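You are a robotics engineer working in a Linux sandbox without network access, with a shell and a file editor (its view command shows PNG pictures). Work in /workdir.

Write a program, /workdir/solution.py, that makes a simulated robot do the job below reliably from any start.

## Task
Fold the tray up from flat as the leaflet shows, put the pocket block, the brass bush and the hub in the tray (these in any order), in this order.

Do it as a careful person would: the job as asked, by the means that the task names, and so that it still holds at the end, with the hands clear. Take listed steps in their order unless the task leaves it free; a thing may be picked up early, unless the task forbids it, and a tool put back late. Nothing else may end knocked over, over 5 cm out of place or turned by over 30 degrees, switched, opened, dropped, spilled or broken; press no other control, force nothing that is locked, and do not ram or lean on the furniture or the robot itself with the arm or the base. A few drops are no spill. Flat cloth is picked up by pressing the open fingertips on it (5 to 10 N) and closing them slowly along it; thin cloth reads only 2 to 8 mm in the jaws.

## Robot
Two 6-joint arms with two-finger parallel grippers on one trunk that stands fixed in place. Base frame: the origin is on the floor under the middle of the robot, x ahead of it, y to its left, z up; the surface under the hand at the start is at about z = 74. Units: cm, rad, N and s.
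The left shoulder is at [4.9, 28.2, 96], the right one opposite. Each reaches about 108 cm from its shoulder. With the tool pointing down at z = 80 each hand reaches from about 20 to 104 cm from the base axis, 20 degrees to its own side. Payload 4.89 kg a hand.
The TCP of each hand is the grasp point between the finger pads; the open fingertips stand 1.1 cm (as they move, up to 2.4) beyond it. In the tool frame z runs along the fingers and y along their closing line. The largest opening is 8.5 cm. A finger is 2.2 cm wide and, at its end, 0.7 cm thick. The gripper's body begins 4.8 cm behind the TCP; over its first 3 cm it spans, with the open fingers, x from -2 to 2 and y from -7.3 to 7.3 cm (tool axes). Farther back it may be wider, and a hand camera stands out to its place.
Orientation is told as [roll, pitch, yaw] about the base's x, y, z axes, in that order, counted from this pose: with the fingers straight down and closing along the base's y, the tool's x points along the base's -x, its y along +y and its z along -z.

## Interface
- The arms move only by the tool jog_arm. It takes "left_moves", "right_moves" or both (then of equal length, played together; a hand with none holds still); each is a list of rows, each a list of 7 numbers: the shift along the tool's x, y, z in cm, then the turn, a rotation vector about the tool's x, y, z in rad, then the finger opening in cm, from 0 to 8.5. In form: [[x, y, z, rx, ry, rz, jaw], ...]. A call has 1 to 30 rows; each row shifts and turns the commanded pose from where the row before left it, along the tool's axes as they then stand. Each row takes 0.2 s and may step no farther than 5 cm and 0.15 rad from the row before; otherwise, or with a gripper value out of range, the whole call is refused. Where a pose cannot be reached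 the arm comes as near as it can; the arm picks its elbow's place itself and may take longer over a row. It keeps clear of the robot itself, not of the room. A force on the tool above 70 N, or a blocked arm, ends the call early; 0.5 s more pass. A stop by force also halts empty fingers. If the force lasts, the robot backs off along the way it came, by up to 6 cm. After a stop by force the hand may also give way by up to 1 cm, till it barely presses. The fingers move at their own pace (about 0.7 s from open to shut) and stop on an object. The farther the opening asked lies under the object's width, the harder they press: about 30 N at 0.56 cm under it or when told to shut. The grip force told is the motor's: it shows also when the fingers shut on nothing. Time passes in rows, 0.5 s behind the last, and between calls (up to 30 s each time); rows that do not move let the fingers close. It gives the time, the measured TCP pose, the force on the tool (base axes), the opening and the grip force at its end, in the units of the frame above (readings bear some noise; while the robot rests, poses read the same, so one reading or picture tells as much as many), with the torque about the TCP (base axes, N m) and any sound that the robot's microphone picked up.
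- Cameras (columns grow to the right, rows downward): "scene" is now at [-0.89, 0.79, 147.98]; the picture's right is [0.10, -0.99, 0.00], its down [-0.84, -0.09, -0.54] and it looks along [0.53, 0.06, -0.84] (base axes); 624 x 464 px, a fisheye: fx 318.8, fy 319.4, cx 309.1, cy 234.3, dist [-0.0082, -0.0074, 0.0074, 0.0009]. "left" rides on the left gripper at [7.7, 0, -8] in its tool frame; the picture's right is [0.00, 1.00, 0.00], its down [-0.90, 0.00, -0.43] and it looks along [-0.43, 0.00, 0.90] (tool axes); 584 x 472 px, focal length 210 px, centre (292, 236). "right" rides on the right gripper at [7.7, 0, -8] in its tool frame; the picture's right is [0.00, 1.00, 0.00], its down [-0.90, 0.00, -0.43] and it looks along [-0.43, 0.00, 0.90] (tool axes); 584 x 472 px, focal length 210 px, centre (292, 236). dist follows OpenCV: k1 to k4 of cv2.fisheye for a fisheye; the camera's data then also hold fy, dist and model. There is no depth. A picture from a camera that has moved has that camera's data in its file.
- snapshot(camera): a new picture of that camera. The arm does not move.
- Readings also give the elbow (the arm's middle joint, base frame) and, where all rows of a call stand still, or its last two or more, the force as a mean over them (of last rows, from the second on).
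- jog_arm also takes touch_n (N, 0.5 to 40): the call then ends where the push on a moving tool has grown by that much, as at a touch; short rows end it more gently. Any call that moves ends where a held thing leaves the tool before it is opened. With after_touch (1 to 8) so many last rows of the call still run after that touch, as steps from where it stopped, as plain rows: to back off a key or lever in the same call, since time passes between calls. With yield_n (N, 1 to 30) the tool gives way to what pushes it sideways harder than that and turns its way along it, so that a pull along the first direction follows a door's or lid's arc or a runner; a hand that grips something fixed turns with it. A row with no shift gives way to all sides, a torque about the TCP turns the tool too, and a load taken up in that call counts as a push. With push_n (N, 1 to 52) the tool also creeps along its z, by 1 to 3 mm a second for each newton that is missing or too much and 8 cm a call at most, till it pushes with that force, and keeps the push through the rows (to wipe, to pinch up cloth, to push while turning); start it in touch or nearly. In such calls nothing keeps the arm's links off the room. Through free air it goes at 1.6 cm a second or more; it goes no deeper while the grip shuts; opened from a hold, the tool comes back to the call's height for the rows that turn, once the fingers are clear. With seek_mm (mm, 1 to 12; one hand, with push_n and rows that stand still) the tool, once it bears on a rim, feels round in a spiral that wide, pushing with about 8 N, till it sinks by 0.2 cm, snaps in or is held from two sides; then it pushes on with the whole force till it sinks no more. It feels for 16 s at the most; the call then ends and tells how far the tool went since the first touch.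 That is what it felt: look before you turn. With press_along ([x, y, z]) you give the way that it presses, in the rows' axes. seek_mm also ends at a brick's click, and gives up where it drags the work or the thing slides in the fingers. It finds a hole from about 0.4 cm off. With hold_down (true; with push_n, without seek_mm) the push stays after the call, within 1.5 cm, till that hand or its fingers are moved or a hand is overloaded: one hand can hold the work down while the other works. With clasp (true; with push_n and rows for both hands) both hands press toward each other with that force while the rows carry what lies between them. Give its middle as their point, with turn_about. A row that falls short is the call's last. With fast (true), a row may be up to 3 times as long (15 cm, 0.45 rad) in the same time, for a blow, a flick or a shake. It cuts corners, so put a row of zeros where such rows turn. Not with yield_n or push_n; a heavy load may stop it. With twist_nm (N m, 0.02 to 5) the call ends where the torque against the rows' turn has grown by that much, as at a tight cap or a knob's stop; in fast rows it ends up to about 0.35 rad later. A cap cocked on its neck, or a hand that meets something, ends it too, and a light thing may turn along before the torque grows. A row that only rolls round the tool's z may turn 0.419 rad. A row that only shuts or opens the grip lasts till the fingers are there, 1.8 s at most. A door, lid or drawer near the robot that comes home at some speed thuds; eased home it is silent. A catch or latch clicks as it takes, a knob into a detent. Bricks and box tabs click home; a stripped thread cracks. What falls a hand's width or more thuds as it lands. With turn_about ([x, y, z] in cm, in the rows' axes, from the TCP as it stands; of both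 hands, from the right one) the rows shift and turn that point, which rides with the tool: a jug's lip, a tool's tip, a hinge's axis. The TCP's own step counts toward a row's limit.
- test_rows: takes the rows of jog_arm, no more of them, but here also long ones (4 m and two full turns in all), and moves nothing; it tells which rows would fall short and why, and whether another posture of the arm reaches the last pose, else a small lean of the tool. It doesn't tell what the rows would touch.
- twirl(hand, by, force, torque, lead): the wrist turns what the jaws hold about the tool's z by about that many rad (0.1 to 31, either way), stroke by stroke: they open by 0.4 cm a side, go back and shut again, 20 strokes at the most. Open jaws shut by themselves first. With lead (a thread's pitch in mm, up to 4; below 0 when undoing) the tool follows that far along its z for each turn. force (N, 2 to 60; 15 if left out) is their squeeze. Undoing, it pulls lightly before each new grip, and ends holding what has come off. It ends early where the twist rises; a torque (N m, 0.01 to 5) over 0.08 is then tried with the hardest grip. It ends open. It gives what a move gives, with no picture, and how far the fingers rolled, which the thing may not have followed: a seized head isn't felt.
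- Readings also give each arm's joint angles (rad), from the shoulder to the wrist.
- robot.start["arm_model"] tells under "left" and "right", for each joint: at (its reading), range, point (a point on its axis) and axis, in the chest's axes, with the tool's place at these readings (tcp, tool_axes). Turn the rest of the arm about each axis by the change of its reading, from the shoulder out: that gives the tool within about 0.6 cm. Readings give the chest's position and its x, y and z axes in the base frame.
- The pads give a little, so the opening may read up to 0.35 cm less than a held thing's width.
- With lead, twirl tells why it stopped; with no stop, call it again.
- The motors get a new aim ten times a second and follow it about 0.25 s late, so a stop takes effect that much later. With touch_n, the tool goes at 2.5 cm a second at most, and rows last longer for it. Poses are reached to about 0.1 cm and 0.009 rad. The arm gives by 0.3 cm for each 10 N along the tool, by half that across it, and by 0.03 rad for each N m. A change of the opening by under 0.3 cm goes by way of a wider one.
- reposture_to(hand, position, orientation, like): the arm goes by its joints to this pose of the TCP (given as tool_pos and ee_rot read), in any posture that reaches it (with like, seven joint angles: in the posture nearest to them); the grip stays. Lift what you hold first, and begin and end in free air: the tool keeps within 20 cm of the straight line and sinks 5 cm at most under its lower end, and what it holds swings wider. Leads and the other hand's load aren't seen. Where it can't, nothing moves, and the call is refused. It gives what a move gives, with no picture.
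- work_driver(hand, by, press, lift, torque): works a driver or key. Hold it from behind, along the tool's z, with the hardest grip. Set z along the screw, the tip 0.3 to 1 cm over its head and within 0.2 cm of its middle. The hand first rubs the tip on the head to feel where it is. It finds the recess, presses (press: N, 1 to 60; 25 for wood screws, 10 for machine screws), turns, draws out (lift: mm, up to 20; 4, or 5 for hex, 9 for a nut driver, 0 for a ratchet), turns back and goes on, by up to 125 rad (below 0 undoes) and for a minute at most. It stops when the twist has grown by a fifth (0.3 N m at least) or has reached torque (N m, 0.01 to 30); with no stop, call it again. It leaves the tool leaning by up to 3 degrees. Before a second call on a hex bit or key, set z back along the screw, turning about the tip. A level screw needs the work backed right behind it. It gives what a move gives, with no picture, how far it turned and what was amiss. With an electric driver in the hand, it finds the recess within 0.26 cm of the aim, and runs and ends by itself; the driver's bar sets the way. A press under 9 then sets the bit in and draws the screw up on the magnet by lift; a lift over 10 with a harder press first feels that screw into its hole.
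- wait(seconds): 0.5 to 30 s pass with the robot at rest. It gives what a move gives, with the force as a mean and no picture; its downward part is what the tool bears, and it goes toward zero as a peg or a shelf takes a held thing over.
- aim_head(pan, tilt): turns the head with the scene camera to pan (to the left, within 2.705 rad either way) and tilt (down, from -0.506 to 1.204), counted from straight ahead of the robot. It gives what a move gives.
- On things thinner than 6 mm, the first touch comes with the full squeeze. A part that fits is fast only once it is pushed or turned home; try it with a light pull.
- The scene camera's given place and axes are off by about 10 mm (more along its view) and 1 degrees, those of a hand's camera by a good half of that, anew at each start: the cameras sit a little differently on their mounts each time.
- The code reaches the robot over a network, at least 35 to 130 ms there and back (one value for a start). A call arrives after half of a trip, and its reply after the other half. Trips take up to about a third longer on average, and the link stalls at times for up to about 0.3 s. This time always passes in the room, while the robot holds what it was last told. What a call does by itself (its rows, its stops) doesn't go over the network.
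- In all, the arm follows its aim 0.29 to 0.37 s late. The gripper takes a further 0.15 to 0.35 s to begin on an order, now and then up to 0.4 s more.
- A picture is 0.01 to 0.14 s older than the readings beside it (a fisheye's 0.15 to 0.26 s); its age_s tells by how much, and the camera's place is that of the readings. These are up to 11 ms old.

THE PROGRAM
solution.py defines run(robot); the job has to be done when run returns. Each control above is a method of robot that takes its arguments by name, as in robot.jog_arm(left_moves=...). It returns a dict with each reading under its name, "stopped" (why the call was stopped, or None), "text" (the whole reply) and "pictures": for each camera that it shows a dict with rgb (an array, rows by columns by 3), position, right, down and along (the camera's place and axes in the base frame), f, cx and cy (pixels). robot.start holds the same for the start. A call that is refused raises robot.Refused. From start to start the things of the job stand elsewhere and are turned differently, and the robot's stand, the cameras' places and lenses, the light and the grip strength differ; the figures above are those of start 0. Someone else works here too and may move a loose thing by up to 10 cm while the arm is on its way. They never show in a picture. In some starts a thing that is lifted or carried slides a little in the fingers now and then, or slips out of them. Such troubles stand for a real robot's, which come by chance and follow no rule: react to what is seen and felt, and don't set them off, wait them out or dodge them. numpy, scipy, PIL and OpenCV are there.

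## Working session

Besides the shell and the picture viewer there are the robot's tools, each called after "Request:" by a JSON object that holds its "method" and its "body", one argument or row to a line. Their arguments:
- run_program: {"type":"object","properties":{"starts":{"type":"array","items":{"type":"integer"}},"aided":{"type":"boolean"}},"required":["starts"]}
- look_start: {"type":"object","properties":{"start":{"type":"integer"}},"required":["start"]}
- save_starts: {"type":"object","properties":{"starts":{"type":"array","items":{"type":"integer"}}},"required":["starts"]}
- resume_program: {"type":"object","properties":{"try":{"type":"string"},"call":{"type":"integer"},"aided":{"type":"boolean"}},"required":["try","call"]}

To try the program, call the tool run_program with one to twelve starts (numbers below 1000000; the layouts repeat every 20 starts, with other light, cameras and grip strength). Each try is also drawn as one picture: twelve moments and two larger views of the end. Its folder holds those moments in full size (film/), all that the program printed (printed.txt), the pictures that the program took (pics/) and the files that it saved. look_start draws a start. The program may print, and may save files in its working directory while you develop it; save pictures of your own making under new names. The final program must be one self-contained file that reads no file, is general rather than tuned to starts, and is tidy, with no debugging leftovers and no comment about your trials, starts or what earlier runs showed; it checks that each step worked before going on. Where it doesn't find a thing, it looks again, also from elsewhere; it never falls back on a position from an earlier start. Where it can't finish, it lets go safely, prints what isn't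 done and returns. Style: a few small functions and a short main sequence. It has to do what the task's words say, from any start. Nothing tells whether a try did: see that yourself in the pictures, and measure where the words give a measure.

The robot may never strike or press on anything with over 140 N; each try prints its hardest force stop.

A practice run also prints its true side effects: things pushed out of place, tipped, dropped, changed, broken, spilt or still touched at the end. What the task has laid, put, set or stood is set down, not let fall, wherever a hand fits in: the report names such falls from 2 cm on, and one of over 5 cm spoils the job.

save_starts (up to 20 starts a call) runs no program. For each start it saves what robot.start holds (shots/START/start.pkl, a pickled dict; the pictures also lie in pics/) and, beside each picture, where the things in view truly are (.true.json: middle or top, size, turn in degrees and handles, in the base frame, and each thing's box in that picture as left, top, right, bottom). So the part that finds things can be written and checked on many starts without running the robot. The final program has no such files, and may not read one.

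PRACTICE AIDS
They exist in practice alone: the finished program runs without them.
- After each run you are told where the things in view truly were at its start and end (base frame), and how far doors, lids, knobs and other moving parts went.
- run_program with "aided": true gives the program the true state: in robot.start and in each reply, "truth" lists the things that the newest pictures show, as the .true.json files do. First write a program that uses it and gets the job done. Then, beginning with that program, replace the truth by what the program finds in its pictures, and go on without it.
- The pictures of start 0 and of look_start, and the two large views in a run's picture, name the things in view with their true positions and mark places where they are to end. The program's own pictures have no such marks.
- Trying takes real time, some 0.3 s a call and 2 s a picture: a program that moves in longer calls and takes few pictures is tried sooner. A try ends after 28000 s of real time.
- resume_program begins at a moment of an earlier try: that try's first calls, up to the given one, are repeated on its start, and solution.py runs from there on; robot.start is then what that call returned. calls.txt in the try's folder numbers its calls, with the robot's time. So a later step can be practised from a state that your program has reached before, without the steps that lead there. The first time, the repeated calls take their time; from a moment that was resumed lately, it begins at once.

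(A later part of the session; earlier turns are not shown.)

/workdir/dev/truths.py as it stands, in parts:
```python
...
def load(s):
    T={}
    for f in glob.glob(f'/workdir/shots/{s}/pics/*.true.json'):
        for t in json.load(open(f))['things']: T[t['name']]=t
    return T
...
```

View /workdir/start0/pics/000_scene.png

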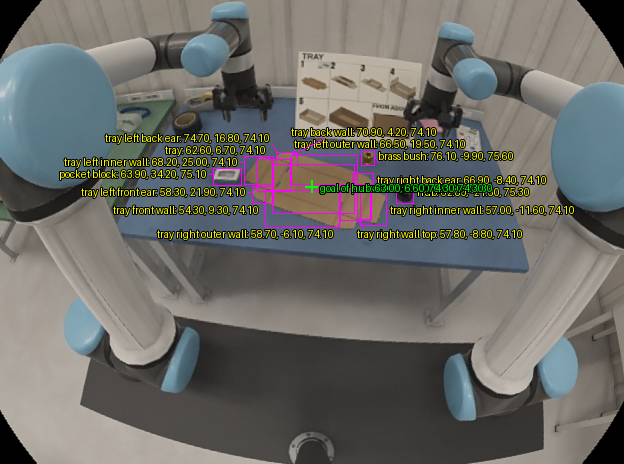

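```bash
cd /workdir; ls runs/025_start0 runs/025_start0/film runs/024_start0; cat runs/025_start0/printed.txt | head -100; cat dev/truths.py; cat dev/mont.py; python dev/truths.py
```

```text
runs/024_start0:
calls.txt
film
film.png
pics
printed.txt
solution.py

runs/025_start0:
calls.txt
film
film.png
pics
printed.txt
solution.py

runs/025_start0/film:
00_258s.png
01_271s.png
02_287s.png
03_304s.png
04_321s.png
05_338s.png
06_338s.png
07_356s.png
08_376s.png
09_398s.png
10_420s.png
11_437s.png
seat l t 305.5 cmd [-0.  10.3  5.2] tip [ 0.06 10.34  5.5 ] F [-1.6 -0.2  4.2] w 0.0 
[]
## seat 62.3 6.5 0 F=83.9 B=83.9 lfe=89.5 lbe=89.5 rfe=73.8 rbe=76.4 lo=89.5 lt=79.9 li=99.2
seat l t 306.9 cmd [-0.  10.3  4.9] tip [ 0.07 10.34  5.47] F [-0.2  0.6 10.8] w 0.0 
['heard: click, click']
## seat 62.3 6.5 0 F=83.9 B=83.9 lfe=89.5 lbe=89.5 rfe=73.8 rbe=76.4 lo=89.5 lt=80.5 li=98.6
seat l t 308.3 cmd [-0.  10.3  4.6] tip [ 0.08 10.36  5.44] F [-4.  -1.8 17. ] w 0.0 
[]
## seat 62.3 6.5 0 F=84.0 B=83.9 lfe=89.5 lbe=89.5 rfe=73.8 rbe=76.4 lo=89.4 lt=81.9 li=97.2
seat l t 309.7 cmd [-0.  10.3  4.3] tip [ 0.09 10.33  5.39] F [-6.2 -0.8 21.6] w 0.0 
[]
## seat 62.3 6.5 0 F=84.2 B=84.2 lfe=89.5 lbe=89.5 rfe=73.8 rbe=76.4 lo=89.4 lt=85.9 li=93.2
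seat l t 311.1 cmd [-0.  10.3  4. ] tip [ 0.11 10.32  5.36] F [-8.9 -1.  28.8] w 0.0 
[]
## seat 62.3 6.5 0 F=84.5 B=84.5 lfe=89.5 lbe=89.5 rfe=73.8 rbe=76.4 lo=89.5 lt=89.4 li=91.1
## seated 62.4 6.5 0 F=84.5 B=84.5 lfe=89.5 lbe=89.5 rfe=73.8 rbe=76.4 lo=89.4 lt=88.4 li=90.8
MARK 314.5
hold l t 323.8 cmd [-0.2   5.74  0.93] tip [0.25 6.04 2.2 ] F [ 0.7  2.6 30. ] w 0.0 
  edge r t 329.6 cmd [ -0.   -22.04  -0.12] tip [ -0.01 -22.46   0.02] F [-1.5 -9.7  6.9] w 0.0 
prise 7.0 9.7 4.34 [-0.6 -3.1  1.3] 2.8
## prised 62.5 6.6 0 F=85.5 B=85.5 lfe=90.1 lbe=90.1 rfe=73.8 lo=90.1 lt=94.8 li=85.5 rt=12.3 ri=46.3
## dropped 62.5 6.6 0 F=85.5 B=85.5 lfe=90.1 lbe=90.1 rfe=73.8 lo=90.2 lt=94.8 li=85.5 ri=19.7
  edge r t 338.5 cmd [  0.   -21.88  -0.12] tip [  0.02 -22.16   0.  ] F [-1.9 -6.9  6. ] w 0.0 
prise 2.5 6.9 4.18 [ 1.  -1.9  0.9] 1.8
## prised 62.5 6.6 0 F=85.5 B=85.5 lfe=89.7 lbe=89.7 rfe=73.8 lo=90.1 lt=94.8 li=85.5 ro=10.4 rt=10.2 ri=39.2
## dropped 62.4 6.6 0 F=85.5 B=85.5 lfe=89.7 lbe=89.7 rfe=73.8 lo=90.1 lt=94.8 li=85.5 ri=19.7
  edge r t 347.4 cmd [  0.   -21.91  -0.12] tip [ -0.01 -22.17   0.02] F [ 0.1 -7.8  4.6] w 0.0 
prise 3.2 7.8 4.21 [ 0.1 -2.   0.4] 1.4
## prised 62.4 6.6 0 F=85.5 B=85.5 lfe=89.7 lbe=89.7 rfe=73.8 lo=90.1 lt=94.7 li=85.5 ro=9.8 rt=10.0 ri=39.0
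## dropped 62.4 6.6 0 F=85.5 B=85.5 lfe=89.7 lbe=89.7 rfe=73.8 lo=90.2 lt=94.7 li=85.5 ri=19.8
  edge r t 356.4 cmd [  0.   -21.89  -0.12] tip [ -0.04 -22.14   0.  ] F [-1.4 -5.3  6. ] w 0.0 
prise 2.6 5.3 4.19 [-1.4 -2.9 -0.3] 1.3
## prised 62.4 6.6 0 F=85.5 B=85.5 lfe=89.7 lbe=89.7 rfe=73.8 lo=90.1 lt=94.7 li=85.5 ro=9.2 rt=10.1 ri=39.8
## dropped 62.4 6.6 0 F=85.5 B=85.5 lfe=89.7 lbe=89.7 rfe=73.8 lo=90.1 lt=94.7 li=85.5 ri=19.7
stood r t 367.2 cmd [ 0.   -8.34  8.56] tip [-0.   -8.46  8.46] F [0.4 0.2 0.2] w 0.0 
## stood 62.5 6.6 0 F=85.4 B=85.5 lfe=89.7 lbe=89.7 rfe=74.5 rbe=76.4 lo=90.2 lt=94.5 li=85.5 ro=5.1 rt=2.5
## rest 62.5 6.6 0 F=85.4 B=85.5 lfe=89.7 lbe=89.7 rfe=74.5 lo=90.2 lt=94.5 li=85.5 ro=5.1 rt=2.5 ri=26.8
## near 62.5 6.6 0 B=85.5 lfe=89.8 lbe=89.8 rfe=74.5 rbe=76.4 lo=90.2 lt=94.5 li=85.5 ro=5.1 rt=2.5 ri=26.8
(65, 5, 93, 15, 0) r t 372.9 cmd [ -0.   -13.31   6.59] tip [  0.   -13.41   6.43] F [-0.7  0.1  0.2] w 0.0 
## roll 62.5 6.6 0 B=85.4 lfe=89.7 lbe=89.7 rfe=74.5 rbe=76.4 lo=90.2 lt=94.5 li=85.5 ro=5.1 rt=2.5 ri=26.8
(90, 8, 124, 0, 0.1) r t 375.6 cmd [  0.   -10.13   6.92] tip [  0.13 -10.19   6.75] F [-0.9  0.1  0. ] w 0.0 
## roll 62.5 6.6 0 F=85.4 B=85.4 lfe=89.7 lbe=89.7 rfe=74.5 rbe=76.4 lo=90.2 lt=94.5 li=85.5 ro=5.1 rt=2.5
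(90, 25, 150, 0, 0.35) r t 377.5 cmd [-0.   -9.44  6.27] tip [ 0.01 -9.54  6.12] F [ 0.8  0.2 -0.5] w 0.0 
## roll 62.4 6.6 0 F=85.4 B=85.4 lfe=89.7 lbe=89.7 rfe=74.5 rbe=76.4 lo=90.2 lt=94.5 li=85.5 ro=5.1 rt=2.5
(90, 50, 180, 0, 0.4) r t 379.3 cmd [ 0.   -9.15  5.42] tip [ 0.02 -9.24  5.25] F [-0.3  0.2  0.9] w 0.0 
## roll 62.4 6.6 0 F=85.4 B=85.4 lfe=89.7 lbe=89.7 rfe=74.5 rbe=76.4 lo=90.2 lt=94.5 li=85.5 ro=5.1 rt=2.5
t70 r t 380.9 cmd [ 0.   -9.04  5.12] tip [ 0.07 -9.14  4.96] F [0.6 0.6 0.2] w 0.0 
## press 62.4 6.6 0 F=85.4 B=85.4 lfe=89.7 lbe=89.7 rfe=74.5 rbe=76.4 lo=90.2 lt=94.5 li=85.5 ro=5.1 rt=2.5
t90 r t 382.6 cmd [ 0.  -9.   4.7] tip [ 0.13 -9.12  4.55] F [-0.5  0.   0.5] w 0.0 
## press 62.4 6.6 0 F=85.4 B=85.4 lfe=89.7 lbe=89.7 rfe=74.5 rbe=76.4 lo=90.2 lt=94.5 li=85.5 ro=5.1 rt=2.5
t100 r t 384.4 cmd [-0.   -9.    4.38] tip [ 0.08 -9.11  4.2 ] F [-0.1  0.2 -0.6] w 0.0 
## press 62.4 6.6 0 F=85.4 B=85.4 lfe=89.7 lbe=89.7 rfe=74.5 rbe=76.4 lo=90.2 lt=94.6 li=85.5 ro=5.1 rt=2.5
## creased 62.4 6.6 0 F=85.4 B=85.4 lfe=89.7 lbe=89.7 rfe=74.5 rbe=76.4 lo=90.1 lt=94.6 li=85.4 rt=2.5 ri=26.8
MARK 390.4
## over 62.4 6.6 0 F=85.4 B=85.4 lfe=89.7 lbe=89.7 rfe=74.5 rbe=76.4 lo=90.1 lt=94.6 li=85.4 rt=2.6 ri=26.8
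200 r t 397.7 cmd [-0.   -7.42  4.38] tip [ 0.01 -7.63  4.27] F [-0.5 -0.1 -0.3] w 6.52 
## dn 62.4 6.6 0 B=85.4 lfe=89.6 lbe=89.6 rfe=74.5 rbe=76.4 lo=90.1 lt=94.6 li=85.4 ro=5.1 rt=2.6 ri=26.8
closed r t 399.7 cmd [-0.   -7.04  4.17] tip [-0.05 -7.24  4.07] F [ 0.8 -0.4 -0.5] w 3.97 
## closed 62.4 6.6 0 F=85.4 B=85.4 lfe=89.6 lbe=89.6 rfe=76.4 rbe=76.4 lo=90.1 lt=94.6 li=85.4 ro=5.2 rt=2.6
in-3.45 r t 401.1 cmd [ 0.   -7.4   3.51] tip [ 0.09 -7.51  3.84] F [ 1.9 -2.4 11.1] w 3.69 
## in grip 1.5 62.4 6.6 0 F=87.2 B=85.7 lfe=89.6 lbe=89.6 rfe=77.4 rbe=75.2 lo=90.1 lt=94.6 li=85.4 ro=5.2 rt=2.6
in-2.95 r t 403.4 cmd [-0.   -7.9   2.82] tip [ 0.21 -7.92  2.87] F [5.3 0.3 4.4] w 3.31 
## in grip 0.3 62.3 6.6 0 F=91.5 B=86.3 lfe=89.6 lbe=89.6 rfe=93.7 rbe=69.0 lo=89.9 lt=94.7 li=85.3 ro=5.3 rt=2.7
in-2.9 r t 405.5 cmd [-0.   -7.95  1.74] tip [ 0.07 -8.05  1.74] F [0.9 0.8 3.1] w 3.52 
## in grip 0.7 62.3 6.6 0 B=86.3 lfe=89.6 lbe=89.6 rfe=103.8 rbe=69.0 lo=89.9 lt=94.7 li=85.3 ro=5.3 rt=2.7 ri=26.8
in-2.9 r t 406.9 cmd [-0.   -7.95  0.61] tip [-0.04 -8.05  0.45] F [-0.6 -0.1  0.4] w 3.17 
## in grip 0.3 62.3 6.6 0 B=86.3 lfe=89.6 lbe=89.6 rfe=88.0 rbe=69.0 lo=89.9 lt=94.7 li=85.2 ro=5.3 rt=2.7 ri=26.8
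in-2.3 r t 408.3 cmd [-0.   -8.55  0.6 ] tip [-0.01 -8.65  0.43] F [-0.3 -0.8  0.2] w 2.46 
## in grip 0.0 62.3 6.6 0 B=86.3 lfe=89.6 lbe=89.6 rfe=83.3 rbe=66.9 lo=89.9 lt=94.7 li=85.2 ro=5.3 rt=2.7 ri=26.8
in-1.7 r t 410.4 cmd [ 0.   -9.15  0.65] tip [ 0.01 -9.26  0.49] F [ 0.1 -0.7  0.4] w 1.86 
## in grip 0.0 62.3 6.6 0 B=86.3 lfe=89.6 lbe=89.6 rfe=83.0 rbe=66.1 lo=89.9 lt=94.7 li=85.2 ro=5.3 rt=2.7 ri=26.8
in-1.2 r t 412.2 cmd [-0.   -9.65  0.7 ] tip [ 0.01 -9.81  0.6 ] F [ 0.3 -0.4 -0.1] w 1.4 
## in grip 0.1 62.3 6.6 0 B=86.3 lfe=89.6 lbe=89.6 rfe=82.9 rbe=66.1 lo=89.9 lt=94.8 li=85.2 ro=5.3 rt=2.7 ri=26.8
in-0.7 r t 414.0 cmd [  0.   -10.15   0.7 ] tip [ -0.01 -10.25   0.66] F [0.1 0.  0.2] w 0.87 
## in grip 0.0 62.3 6.6 0 B=86.3 lfe=89.6 lbe=89.6 rfe=83.3 rbe=66.1 lo=89.9 lt=94.8 li=85.2 ro=5.3 rt=2.7 ri=26.8
shut r t 416.0 cmd [ -0.   -10.58   0.71] tip [ -0.03 -10.68   0.63] F [1.  0.7 0.5] w 0.31 
## shut 62.3 6.6 0 B=86.2 lfe=89.6 lbe=89.6 rfe=86.1 rbe=66.1 lo=89.8 lt=94.8 li=85.2 ro=5.3 rt=2.7 ri=26.8
## eased 62.3 6.6 0 B=86.2 lfe=89.6 lbe=89.6 rfe=81.1 rbe=65.9 lo=89.8 lt=94.8 li=85.1 ro=5.3 rt=2.7 ri=26.8
## opened 62.3 6.6 0 B=86.2 lfe=89.6 lbe=89.6 rfe=80.0 rbe=58.3 lo=89.8 lt=94.8 li=85.1 ro=5.3 rt=2.7 ri=26.8
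## up 62.3 6.6 0 F=91.5 B=86.2 lfe=89.6 lbe=89.5 rfe=80.0 rbe=61.9 lo=89.7 lt=94.9 li=85.0 ro=5.3 rt=2.7
## up 62.3 6.6 0 F=91.5 lfe=89.5 lbe=89.5 rfe=80.0 rbe=61.9 lo=89.5 lt=94.1 li=85.0 ro=5.3 rt=2.7 ri=26.8
seat r t 430.1 cmd [ -0.  -10.3   5.2] tip [  0.02 -10.45   4.99] F [-0.8  0.3  0.9] w 0.0 
[]
## seat 62.3 6.6 0 F=91.5 lfe=89.5 lbe=89.5 rfe=80.0 rbe=61.9 lo=89.5 lt=94.1 li=85.0 ro=5.3 rt=2.7 ri=26.8
seat r t 431.5 cmd [ -0.  -10.3   4.9] tip [  0.1  -10.4    4.68] F [-0.7 -0.4 -0.7] w 0.0 
[]
## seat 62.3 6.6 0 F=91.5 lfe=89.5 lbe=89.5 rfe=80.0 rbe=61.9 lo=89.5 lt=94.1 li=85.0 ro=5.3 rt=2.7 ri=26.8
seat r t 432.9 cmd [ -0.  -10.3   4.6] tip [  0.02 -10.44   4.4 ] F [-0.2 -1.1  0.2] w 0.0 
[]
## seat 62.3 6.6 0 F=91.5 lfe=89.5 lbe=89.5 rfe=80.0 rbe=61.9 lo=89.5 lt=94.1 li=85.0 ro=5.3 rt=2.7 ri=26.8
seat r t 434.3 cmd [ -0.  -10.3   4.3] tip [  0.02 -10.43   4.11] F [-0.3  0.2 -0.3] w 0.0 
[]
## seat 62.3 6.6 0 F=91.5 lfe=89.5 lbe=89.5 rfe=80.0 rbe=61.9 lo=89.5 lt=94.1 li=85.0 ro=5.3 rt=2.7 ri=26.8
seat r t 435.7 cmd [ -0.  -10.3   4. ] tip [  0.04 -10.42   3.77] F [ 1.   0.4 -0.4] w 0.0 
[]
## seat 62.3 6.6 0 F=91.5 lfe=89.5 lbe=89.5 rfe=80.0 rbe=61.9 lo=89.5 lt=94.1 li=85.0 ro=5.3 rt=2.7 ri=26.8
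## seated 62.3 6.6 0 F=91.5 lfe=89.5 lbe=89.5 rfe=80.0 rbe=61.9 lo=89.5 lt=94.1 li=85.0 ro=5.3 rt=2.7 ri=26.8
import json,glob,numpy as np
def load(s):
    T={}
    for f in glob.glob(f'/workdir/shots/{s}/pics/*.true.json'):
        for t in json.load(open(f))['things']: T[t['name']]=t
    return T
if __name__=='__main__':
  for s in range(20):
    T=load(s); t=T.get('tray')
    if not t: print(s,'no tray',list(T)); continue
    psi=(t['yaw']+180)%180-90; c=np.array(t['centre'][:2]); a=np.radians(psi); R=np.array([[np.cos(a),-np.sin(a)],[np.sin(a),np.cos(a)]])
    o=f'{s:2d} c={c} psi={psi:4.0f} '
    for n in ('pocket block','brass bush','hub','tray leaflet'):
        if n in T: q=R.T@(np.array(T[n]['centre'][:2])-c); o+=f"| {n.split()[-1][:4]} {q[0]:5.1f},{q[1]:5.1f} "+(f"y{(T[n]['yaw']-psi)%180:3.0f} " if n in('pocket block','tray leaflet') else '')
        else: o+='| -- '
    print(o)
  print(load(0).get('tray leaflet'), {tuple(load(s)[n]['size']) for s in range(20) for n in ('pocket block','brass bush','hub') if n in load(s)})
import sys,glob,cv2,numpy as np
run=sorted(glob.glob(f'runs/{sys.argv[1]}*'))[0]; fs=sorted(f for f in glob.glob(run+'/pics/*.png') if '/000_' not in f)
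sel=sys.argv[2] if len(sys.argv)>2 else ':'
fs=[fs[i] for i in eval(sel)] if sel.startswith('[') else eval(f'fs[{sel}]')
cols=int(sys.argv[3]) if len(sys.argv)>3 else 3; sc=float(sys.argv[4]) if len(sys.argv)>4 else 0.8
ims=[]
for f in fs:
    im=cv2.imread(f)
    if 'scene' not in f: im=im[::-1,::-1]
    im=cv2.resize(im,(int(584*sc),int(472*sc)),interpolation=cv2.INTER_AREA if sc<1 else cv2.INTER_CUBIC); cv2.putText(im,f.split('/')[-1][:-4],(4,18),0,0.6,(0,255,255),2); ims.append(im)
while len(ims)%cols: ims.append(ims[0]*0)
cv2.imwrite('mine/m.png',np.vstack([np.hstack(ims[i:i+cols]) for i in range(0,len(ims),cols)]))
print(len(glob.glob(run+'/pics/*.png'))-3,'pictures')
 0 c=[62.6  6.7] psi= -17 | bloc  -6.8, 26.7 y107 | bush  17.8,-11.9 | hub   8.4,-26.7 | -- 
 1 c=[54.4 12.5] psi= -25 | bloc  -3.5, 32.0 y 71 | bush  11.4,-42.8 | hub  29.3,-19.3 | -- 
 2 c=[58.9  5.1] psi= -25 | bloc -14.3, 33.0 y 61 | bush  22.9,-30.5 | hub  19.9,-21.9 | -- 
 3 c=[61.4 -7.9] psi= -23 | bloc  -1.3, 32.6 y 65 | bush   4.6,-24.7 | hub   8.0,-32.1 | -- 
 4 c=[58.2 -3.7] psi=   2 | bloc   1.0, 33.4 y 86 | bush -17.2,-24.9 | hub  -5.4,-28.5 | -- 
 5 c=[66.  -9.9] psi= -33 | bloc   1.1, 30.3 y134 | bush  13.7,-28.7 | hub  16.9,-18.0 | -- 
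 6 c=[50.4  0. ] psi=   3 | bloc   1.9, 51.3 y133 | bush   9.8,-29.7 | hub  29.3,-23.4 | -- 
 7 c=[42.3  0.5] psi= -22 | bloc  -3.6, 29.1 y 25 | bush  21.1,-39.4 | hub  29.3,-26.6 | leaf  26.2,  4.5 y102 
 8 c=[52.4 10.8] psi=  42 | bloc  19.0, 20.8 y  3 | bush -20.0,-35.7 | hub -17.8,-24.6 | leaf  25.1,-18.7 y 52 
 9 c=[59.4 -4.3] psi= -26 | bloc -22.9, 18.9 y117 | bush  17.7,-34.9 | hub   7.3,-28.9 | -- 
10 c=[69.3  9.2] psi=  31 | bloc  19.8, 15.1 y  4 | bush -30.0,-40.2 | hub -25.6,-14.5 | -- 
11 c=[48.  -2.9] psi=  15 | bloc  25.0, 26.7 y 13 | bush  15.7,-21.6 | hub   9.7,-28.4 | leaf  32.5,-18.4 y 77 
12 c=[51.5  8.2] psi= -38 | bloc -20.3, 24.6 y139 | bush  39.9,-18.2 | hub  30.0,-29.3 | leaf  20.2, 22.1 y123 
13 c=[ 63.9 -27.5] psi= -26 | bloc -18.3, 47.1 y120 | bush  17.1,-23.7 | hub  19.2, -3.0 | -- 
14 c=[57.1  0.2] psi= -46 | bloc -21.8, 25.6 y 53 | bush  24.9,-21.9 | hub  19.0,-13.2 | leaf  20.2, 28.2 y145 
15 c=[50.4 -5.1] psi= -17 | bloc -15.7, 37.1 y163 | bush   8.5,-32.7 | hub  -7.0,-23.8 | leaf  31.1,  9.4 y113 
16 c=[62.9 -1.8] psi=  -2 | bloc  -1.2, 35.6 y 68 | bush   5.6,-23.5 | hub  -8.6,-31.0 | -- 
17 c=[64.4  2.4] psi=   6 | bloc  10.1, 26.4 y 49 | bush  -1.3,-29.6 | hub  19.5,-36.4 | -- 
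18 c=[ 64.5 -14.9] psi= -12 | bloc  -7.8, 34.3 y 79 | bush -13.7,-15.6 | hub   0.3,-27.0 | -- 
19 c=[56.   0.9] psi= -26 | bloc  -6.3, 35.0 y 38 | bush  -0.3,-25.8 | hub  31.5,-28.8 | -- 
None {(5.4, 5.4, 2.6), (8.0, 4.8, 2.2), (3.8, 3.8, 3.2)}
```

```bash
cd /workdir; python dev/mont.py 020 "[2,6,10,13,18,22,25]" 4 0.7; ls runs/020_start0/pics | head -70 | tr '\n' ' '; cat shots/0/pics/000_left.json; python -c "
import json
for t in json.load(open('shots/0/pics/000_scene.true.json'))['things']:
    if not t['name'].startswith('tray '): print(t)
import pickle
s=pickle.load(open('shots/0/start.pkl','rb'))
print([ (j['at'],j['range']) for j in s['arm_model']['left']['joints']] if 'joints' in s['arm_model']['left'] else s['arm_model']['left'])
"
```

```text
000_left.json 000_left.png 000_right.json 000_right.png 000_scene.json 000_scene.png 003_left.json 003_left.png 007_left.json 007_left.png 011_left.json 011_left.png 014_left.json 014_left.png 019_right.json 019_right.png 023_right.json 023_right.png 026_right.json 026_right.png {"position": [54.26, 23.98, 107.84], "right": [0.0026, 1.0, -0.0001], "down": [0.9024, -0.0023, 0.4309], "along": [0.4309, -0.0012, -0.9024], "f": 210.3, "cx": 292.0, "cy": 236.0, "age_s": 0.02}{'name': 'tray', 'centre': [62.6, 6.7, 74.1], 'size': [21.6, 12.3, 0.3], 'yaw': -107.0, 'tilt': 0, 'foot_top_z': [74.0, 74.3], 'box': [272, 164, 354, 213]}
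{'name': 'pocket block', 'centre': [63.9, 34.2, 75.1], 'size': [8.0, 4.8, 2.2], 'yaw': -90.0, 'tilt': 0, 'foot_top_z': [74.0, 76.2], 'box': [213, 168, 241, 185]}
{'name': 'brass bush', 'centre': [76.1, -9.9, 75.6], 'size': [3.8, 3.8, 3.2], 'yaw': 118.0, 'tilt': 0, 'foot_top_z': [74.0, 77.2], 'box': [361, 151, 374, 165]}
{'name': 'hub', 'centre': [62.8, -21.3, 75.3], 'size': [5.4, 5.4, 2.6], 'yaw': 105.0, 'tilt': 0, 'foot_top_z': [74.0, 76.6], 'box': [396, 186, 413, 203]}
{'at': [0.08168, 0.24452, 0.0, 1.66941, 1.91393, 1.5708, 0.08168], 'range': [[-2.96706, 2.96706], [-1.65806, 1.95477], [0.0, 0.0], [0.03491, 2.86234], [-1.15192, 4.76475], [-2.96706, 2.96706], [-3.05433, 3.05433]], 'point': [[6.0, 42.0, 0.0], [4.88, 28.25, 0.0], [4.88, 28.25, 0.0], [16.2, 40.46, 41.24], [52.99, 37.45, 28.05], [51.96, 24.8, 28.05], [61.92, 23.98, 18.05]], 'axis': [[0.0, 0.0, -1.0], [0.0815, 0.9967, 0.0], [0.0, 0.0, 0.0], [0.0815, 0.9967, 0.0], [-0.0815, -0.9967, 0.0], [0.9967, -0.0815, 0.0], [0.0, 0.0, 1.0]], 'slides': [False, False, False, False, False, False, False], 'tcp': [61.92, 23.98, 3.84], 'tool_axes': [[-1.0, 0.0, 0.0], [0.0, 1.0, 0.0], [0.0, 0.0, -1.0]]}Traceback (most recent call last):
  File "/workdir/dev/mont.py", line 4, in <module>
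    fs=[fs[i] for i in eval(sel)] if sel.startswith('[') else eval(f'fs[{sel}]')
        ~~^^^
IndexError: list index out of range
```

View /workdir/mine/m.png

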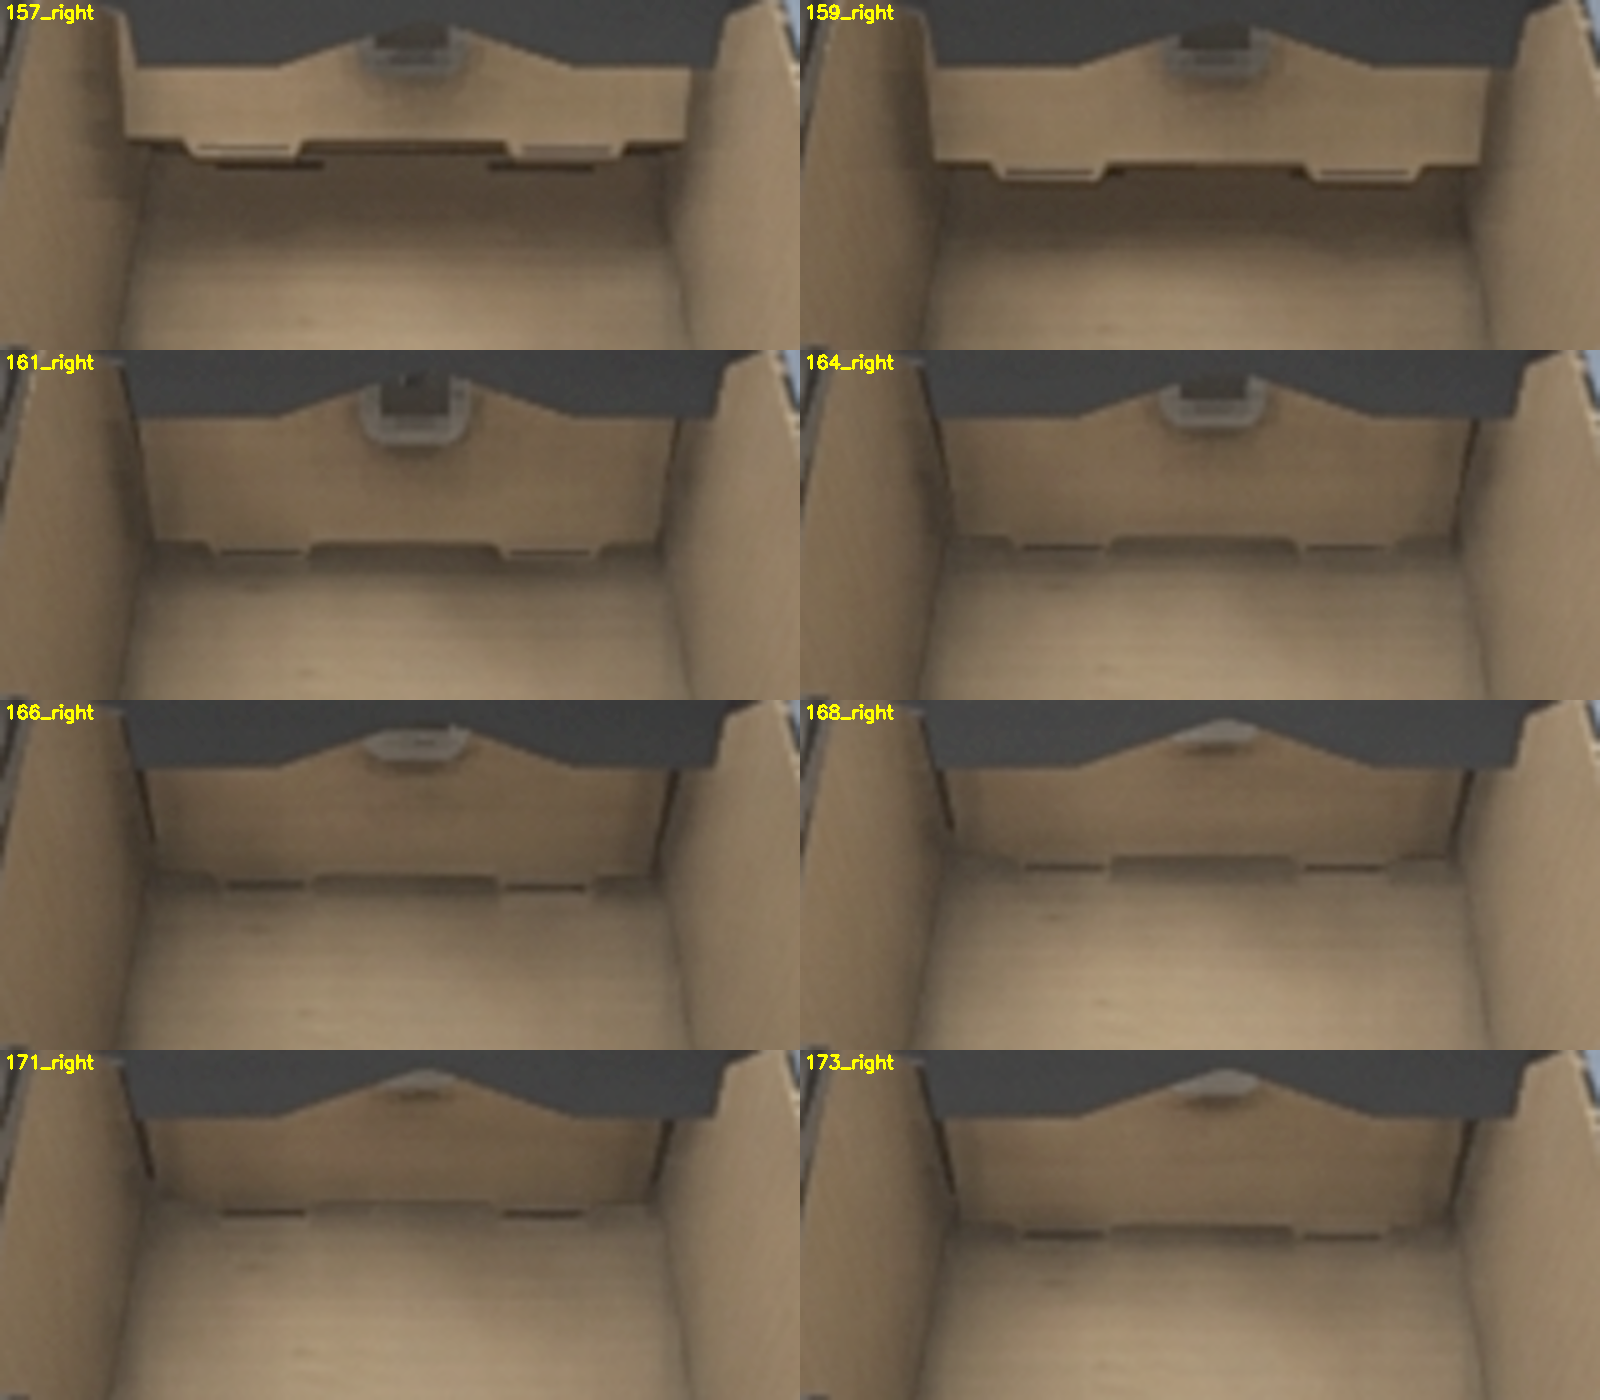

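```bash
cd /workdir; python dev/mont.py 020 "[0,1,3,4,5,6]" 3 0.9
```

```text
7 pictures
```

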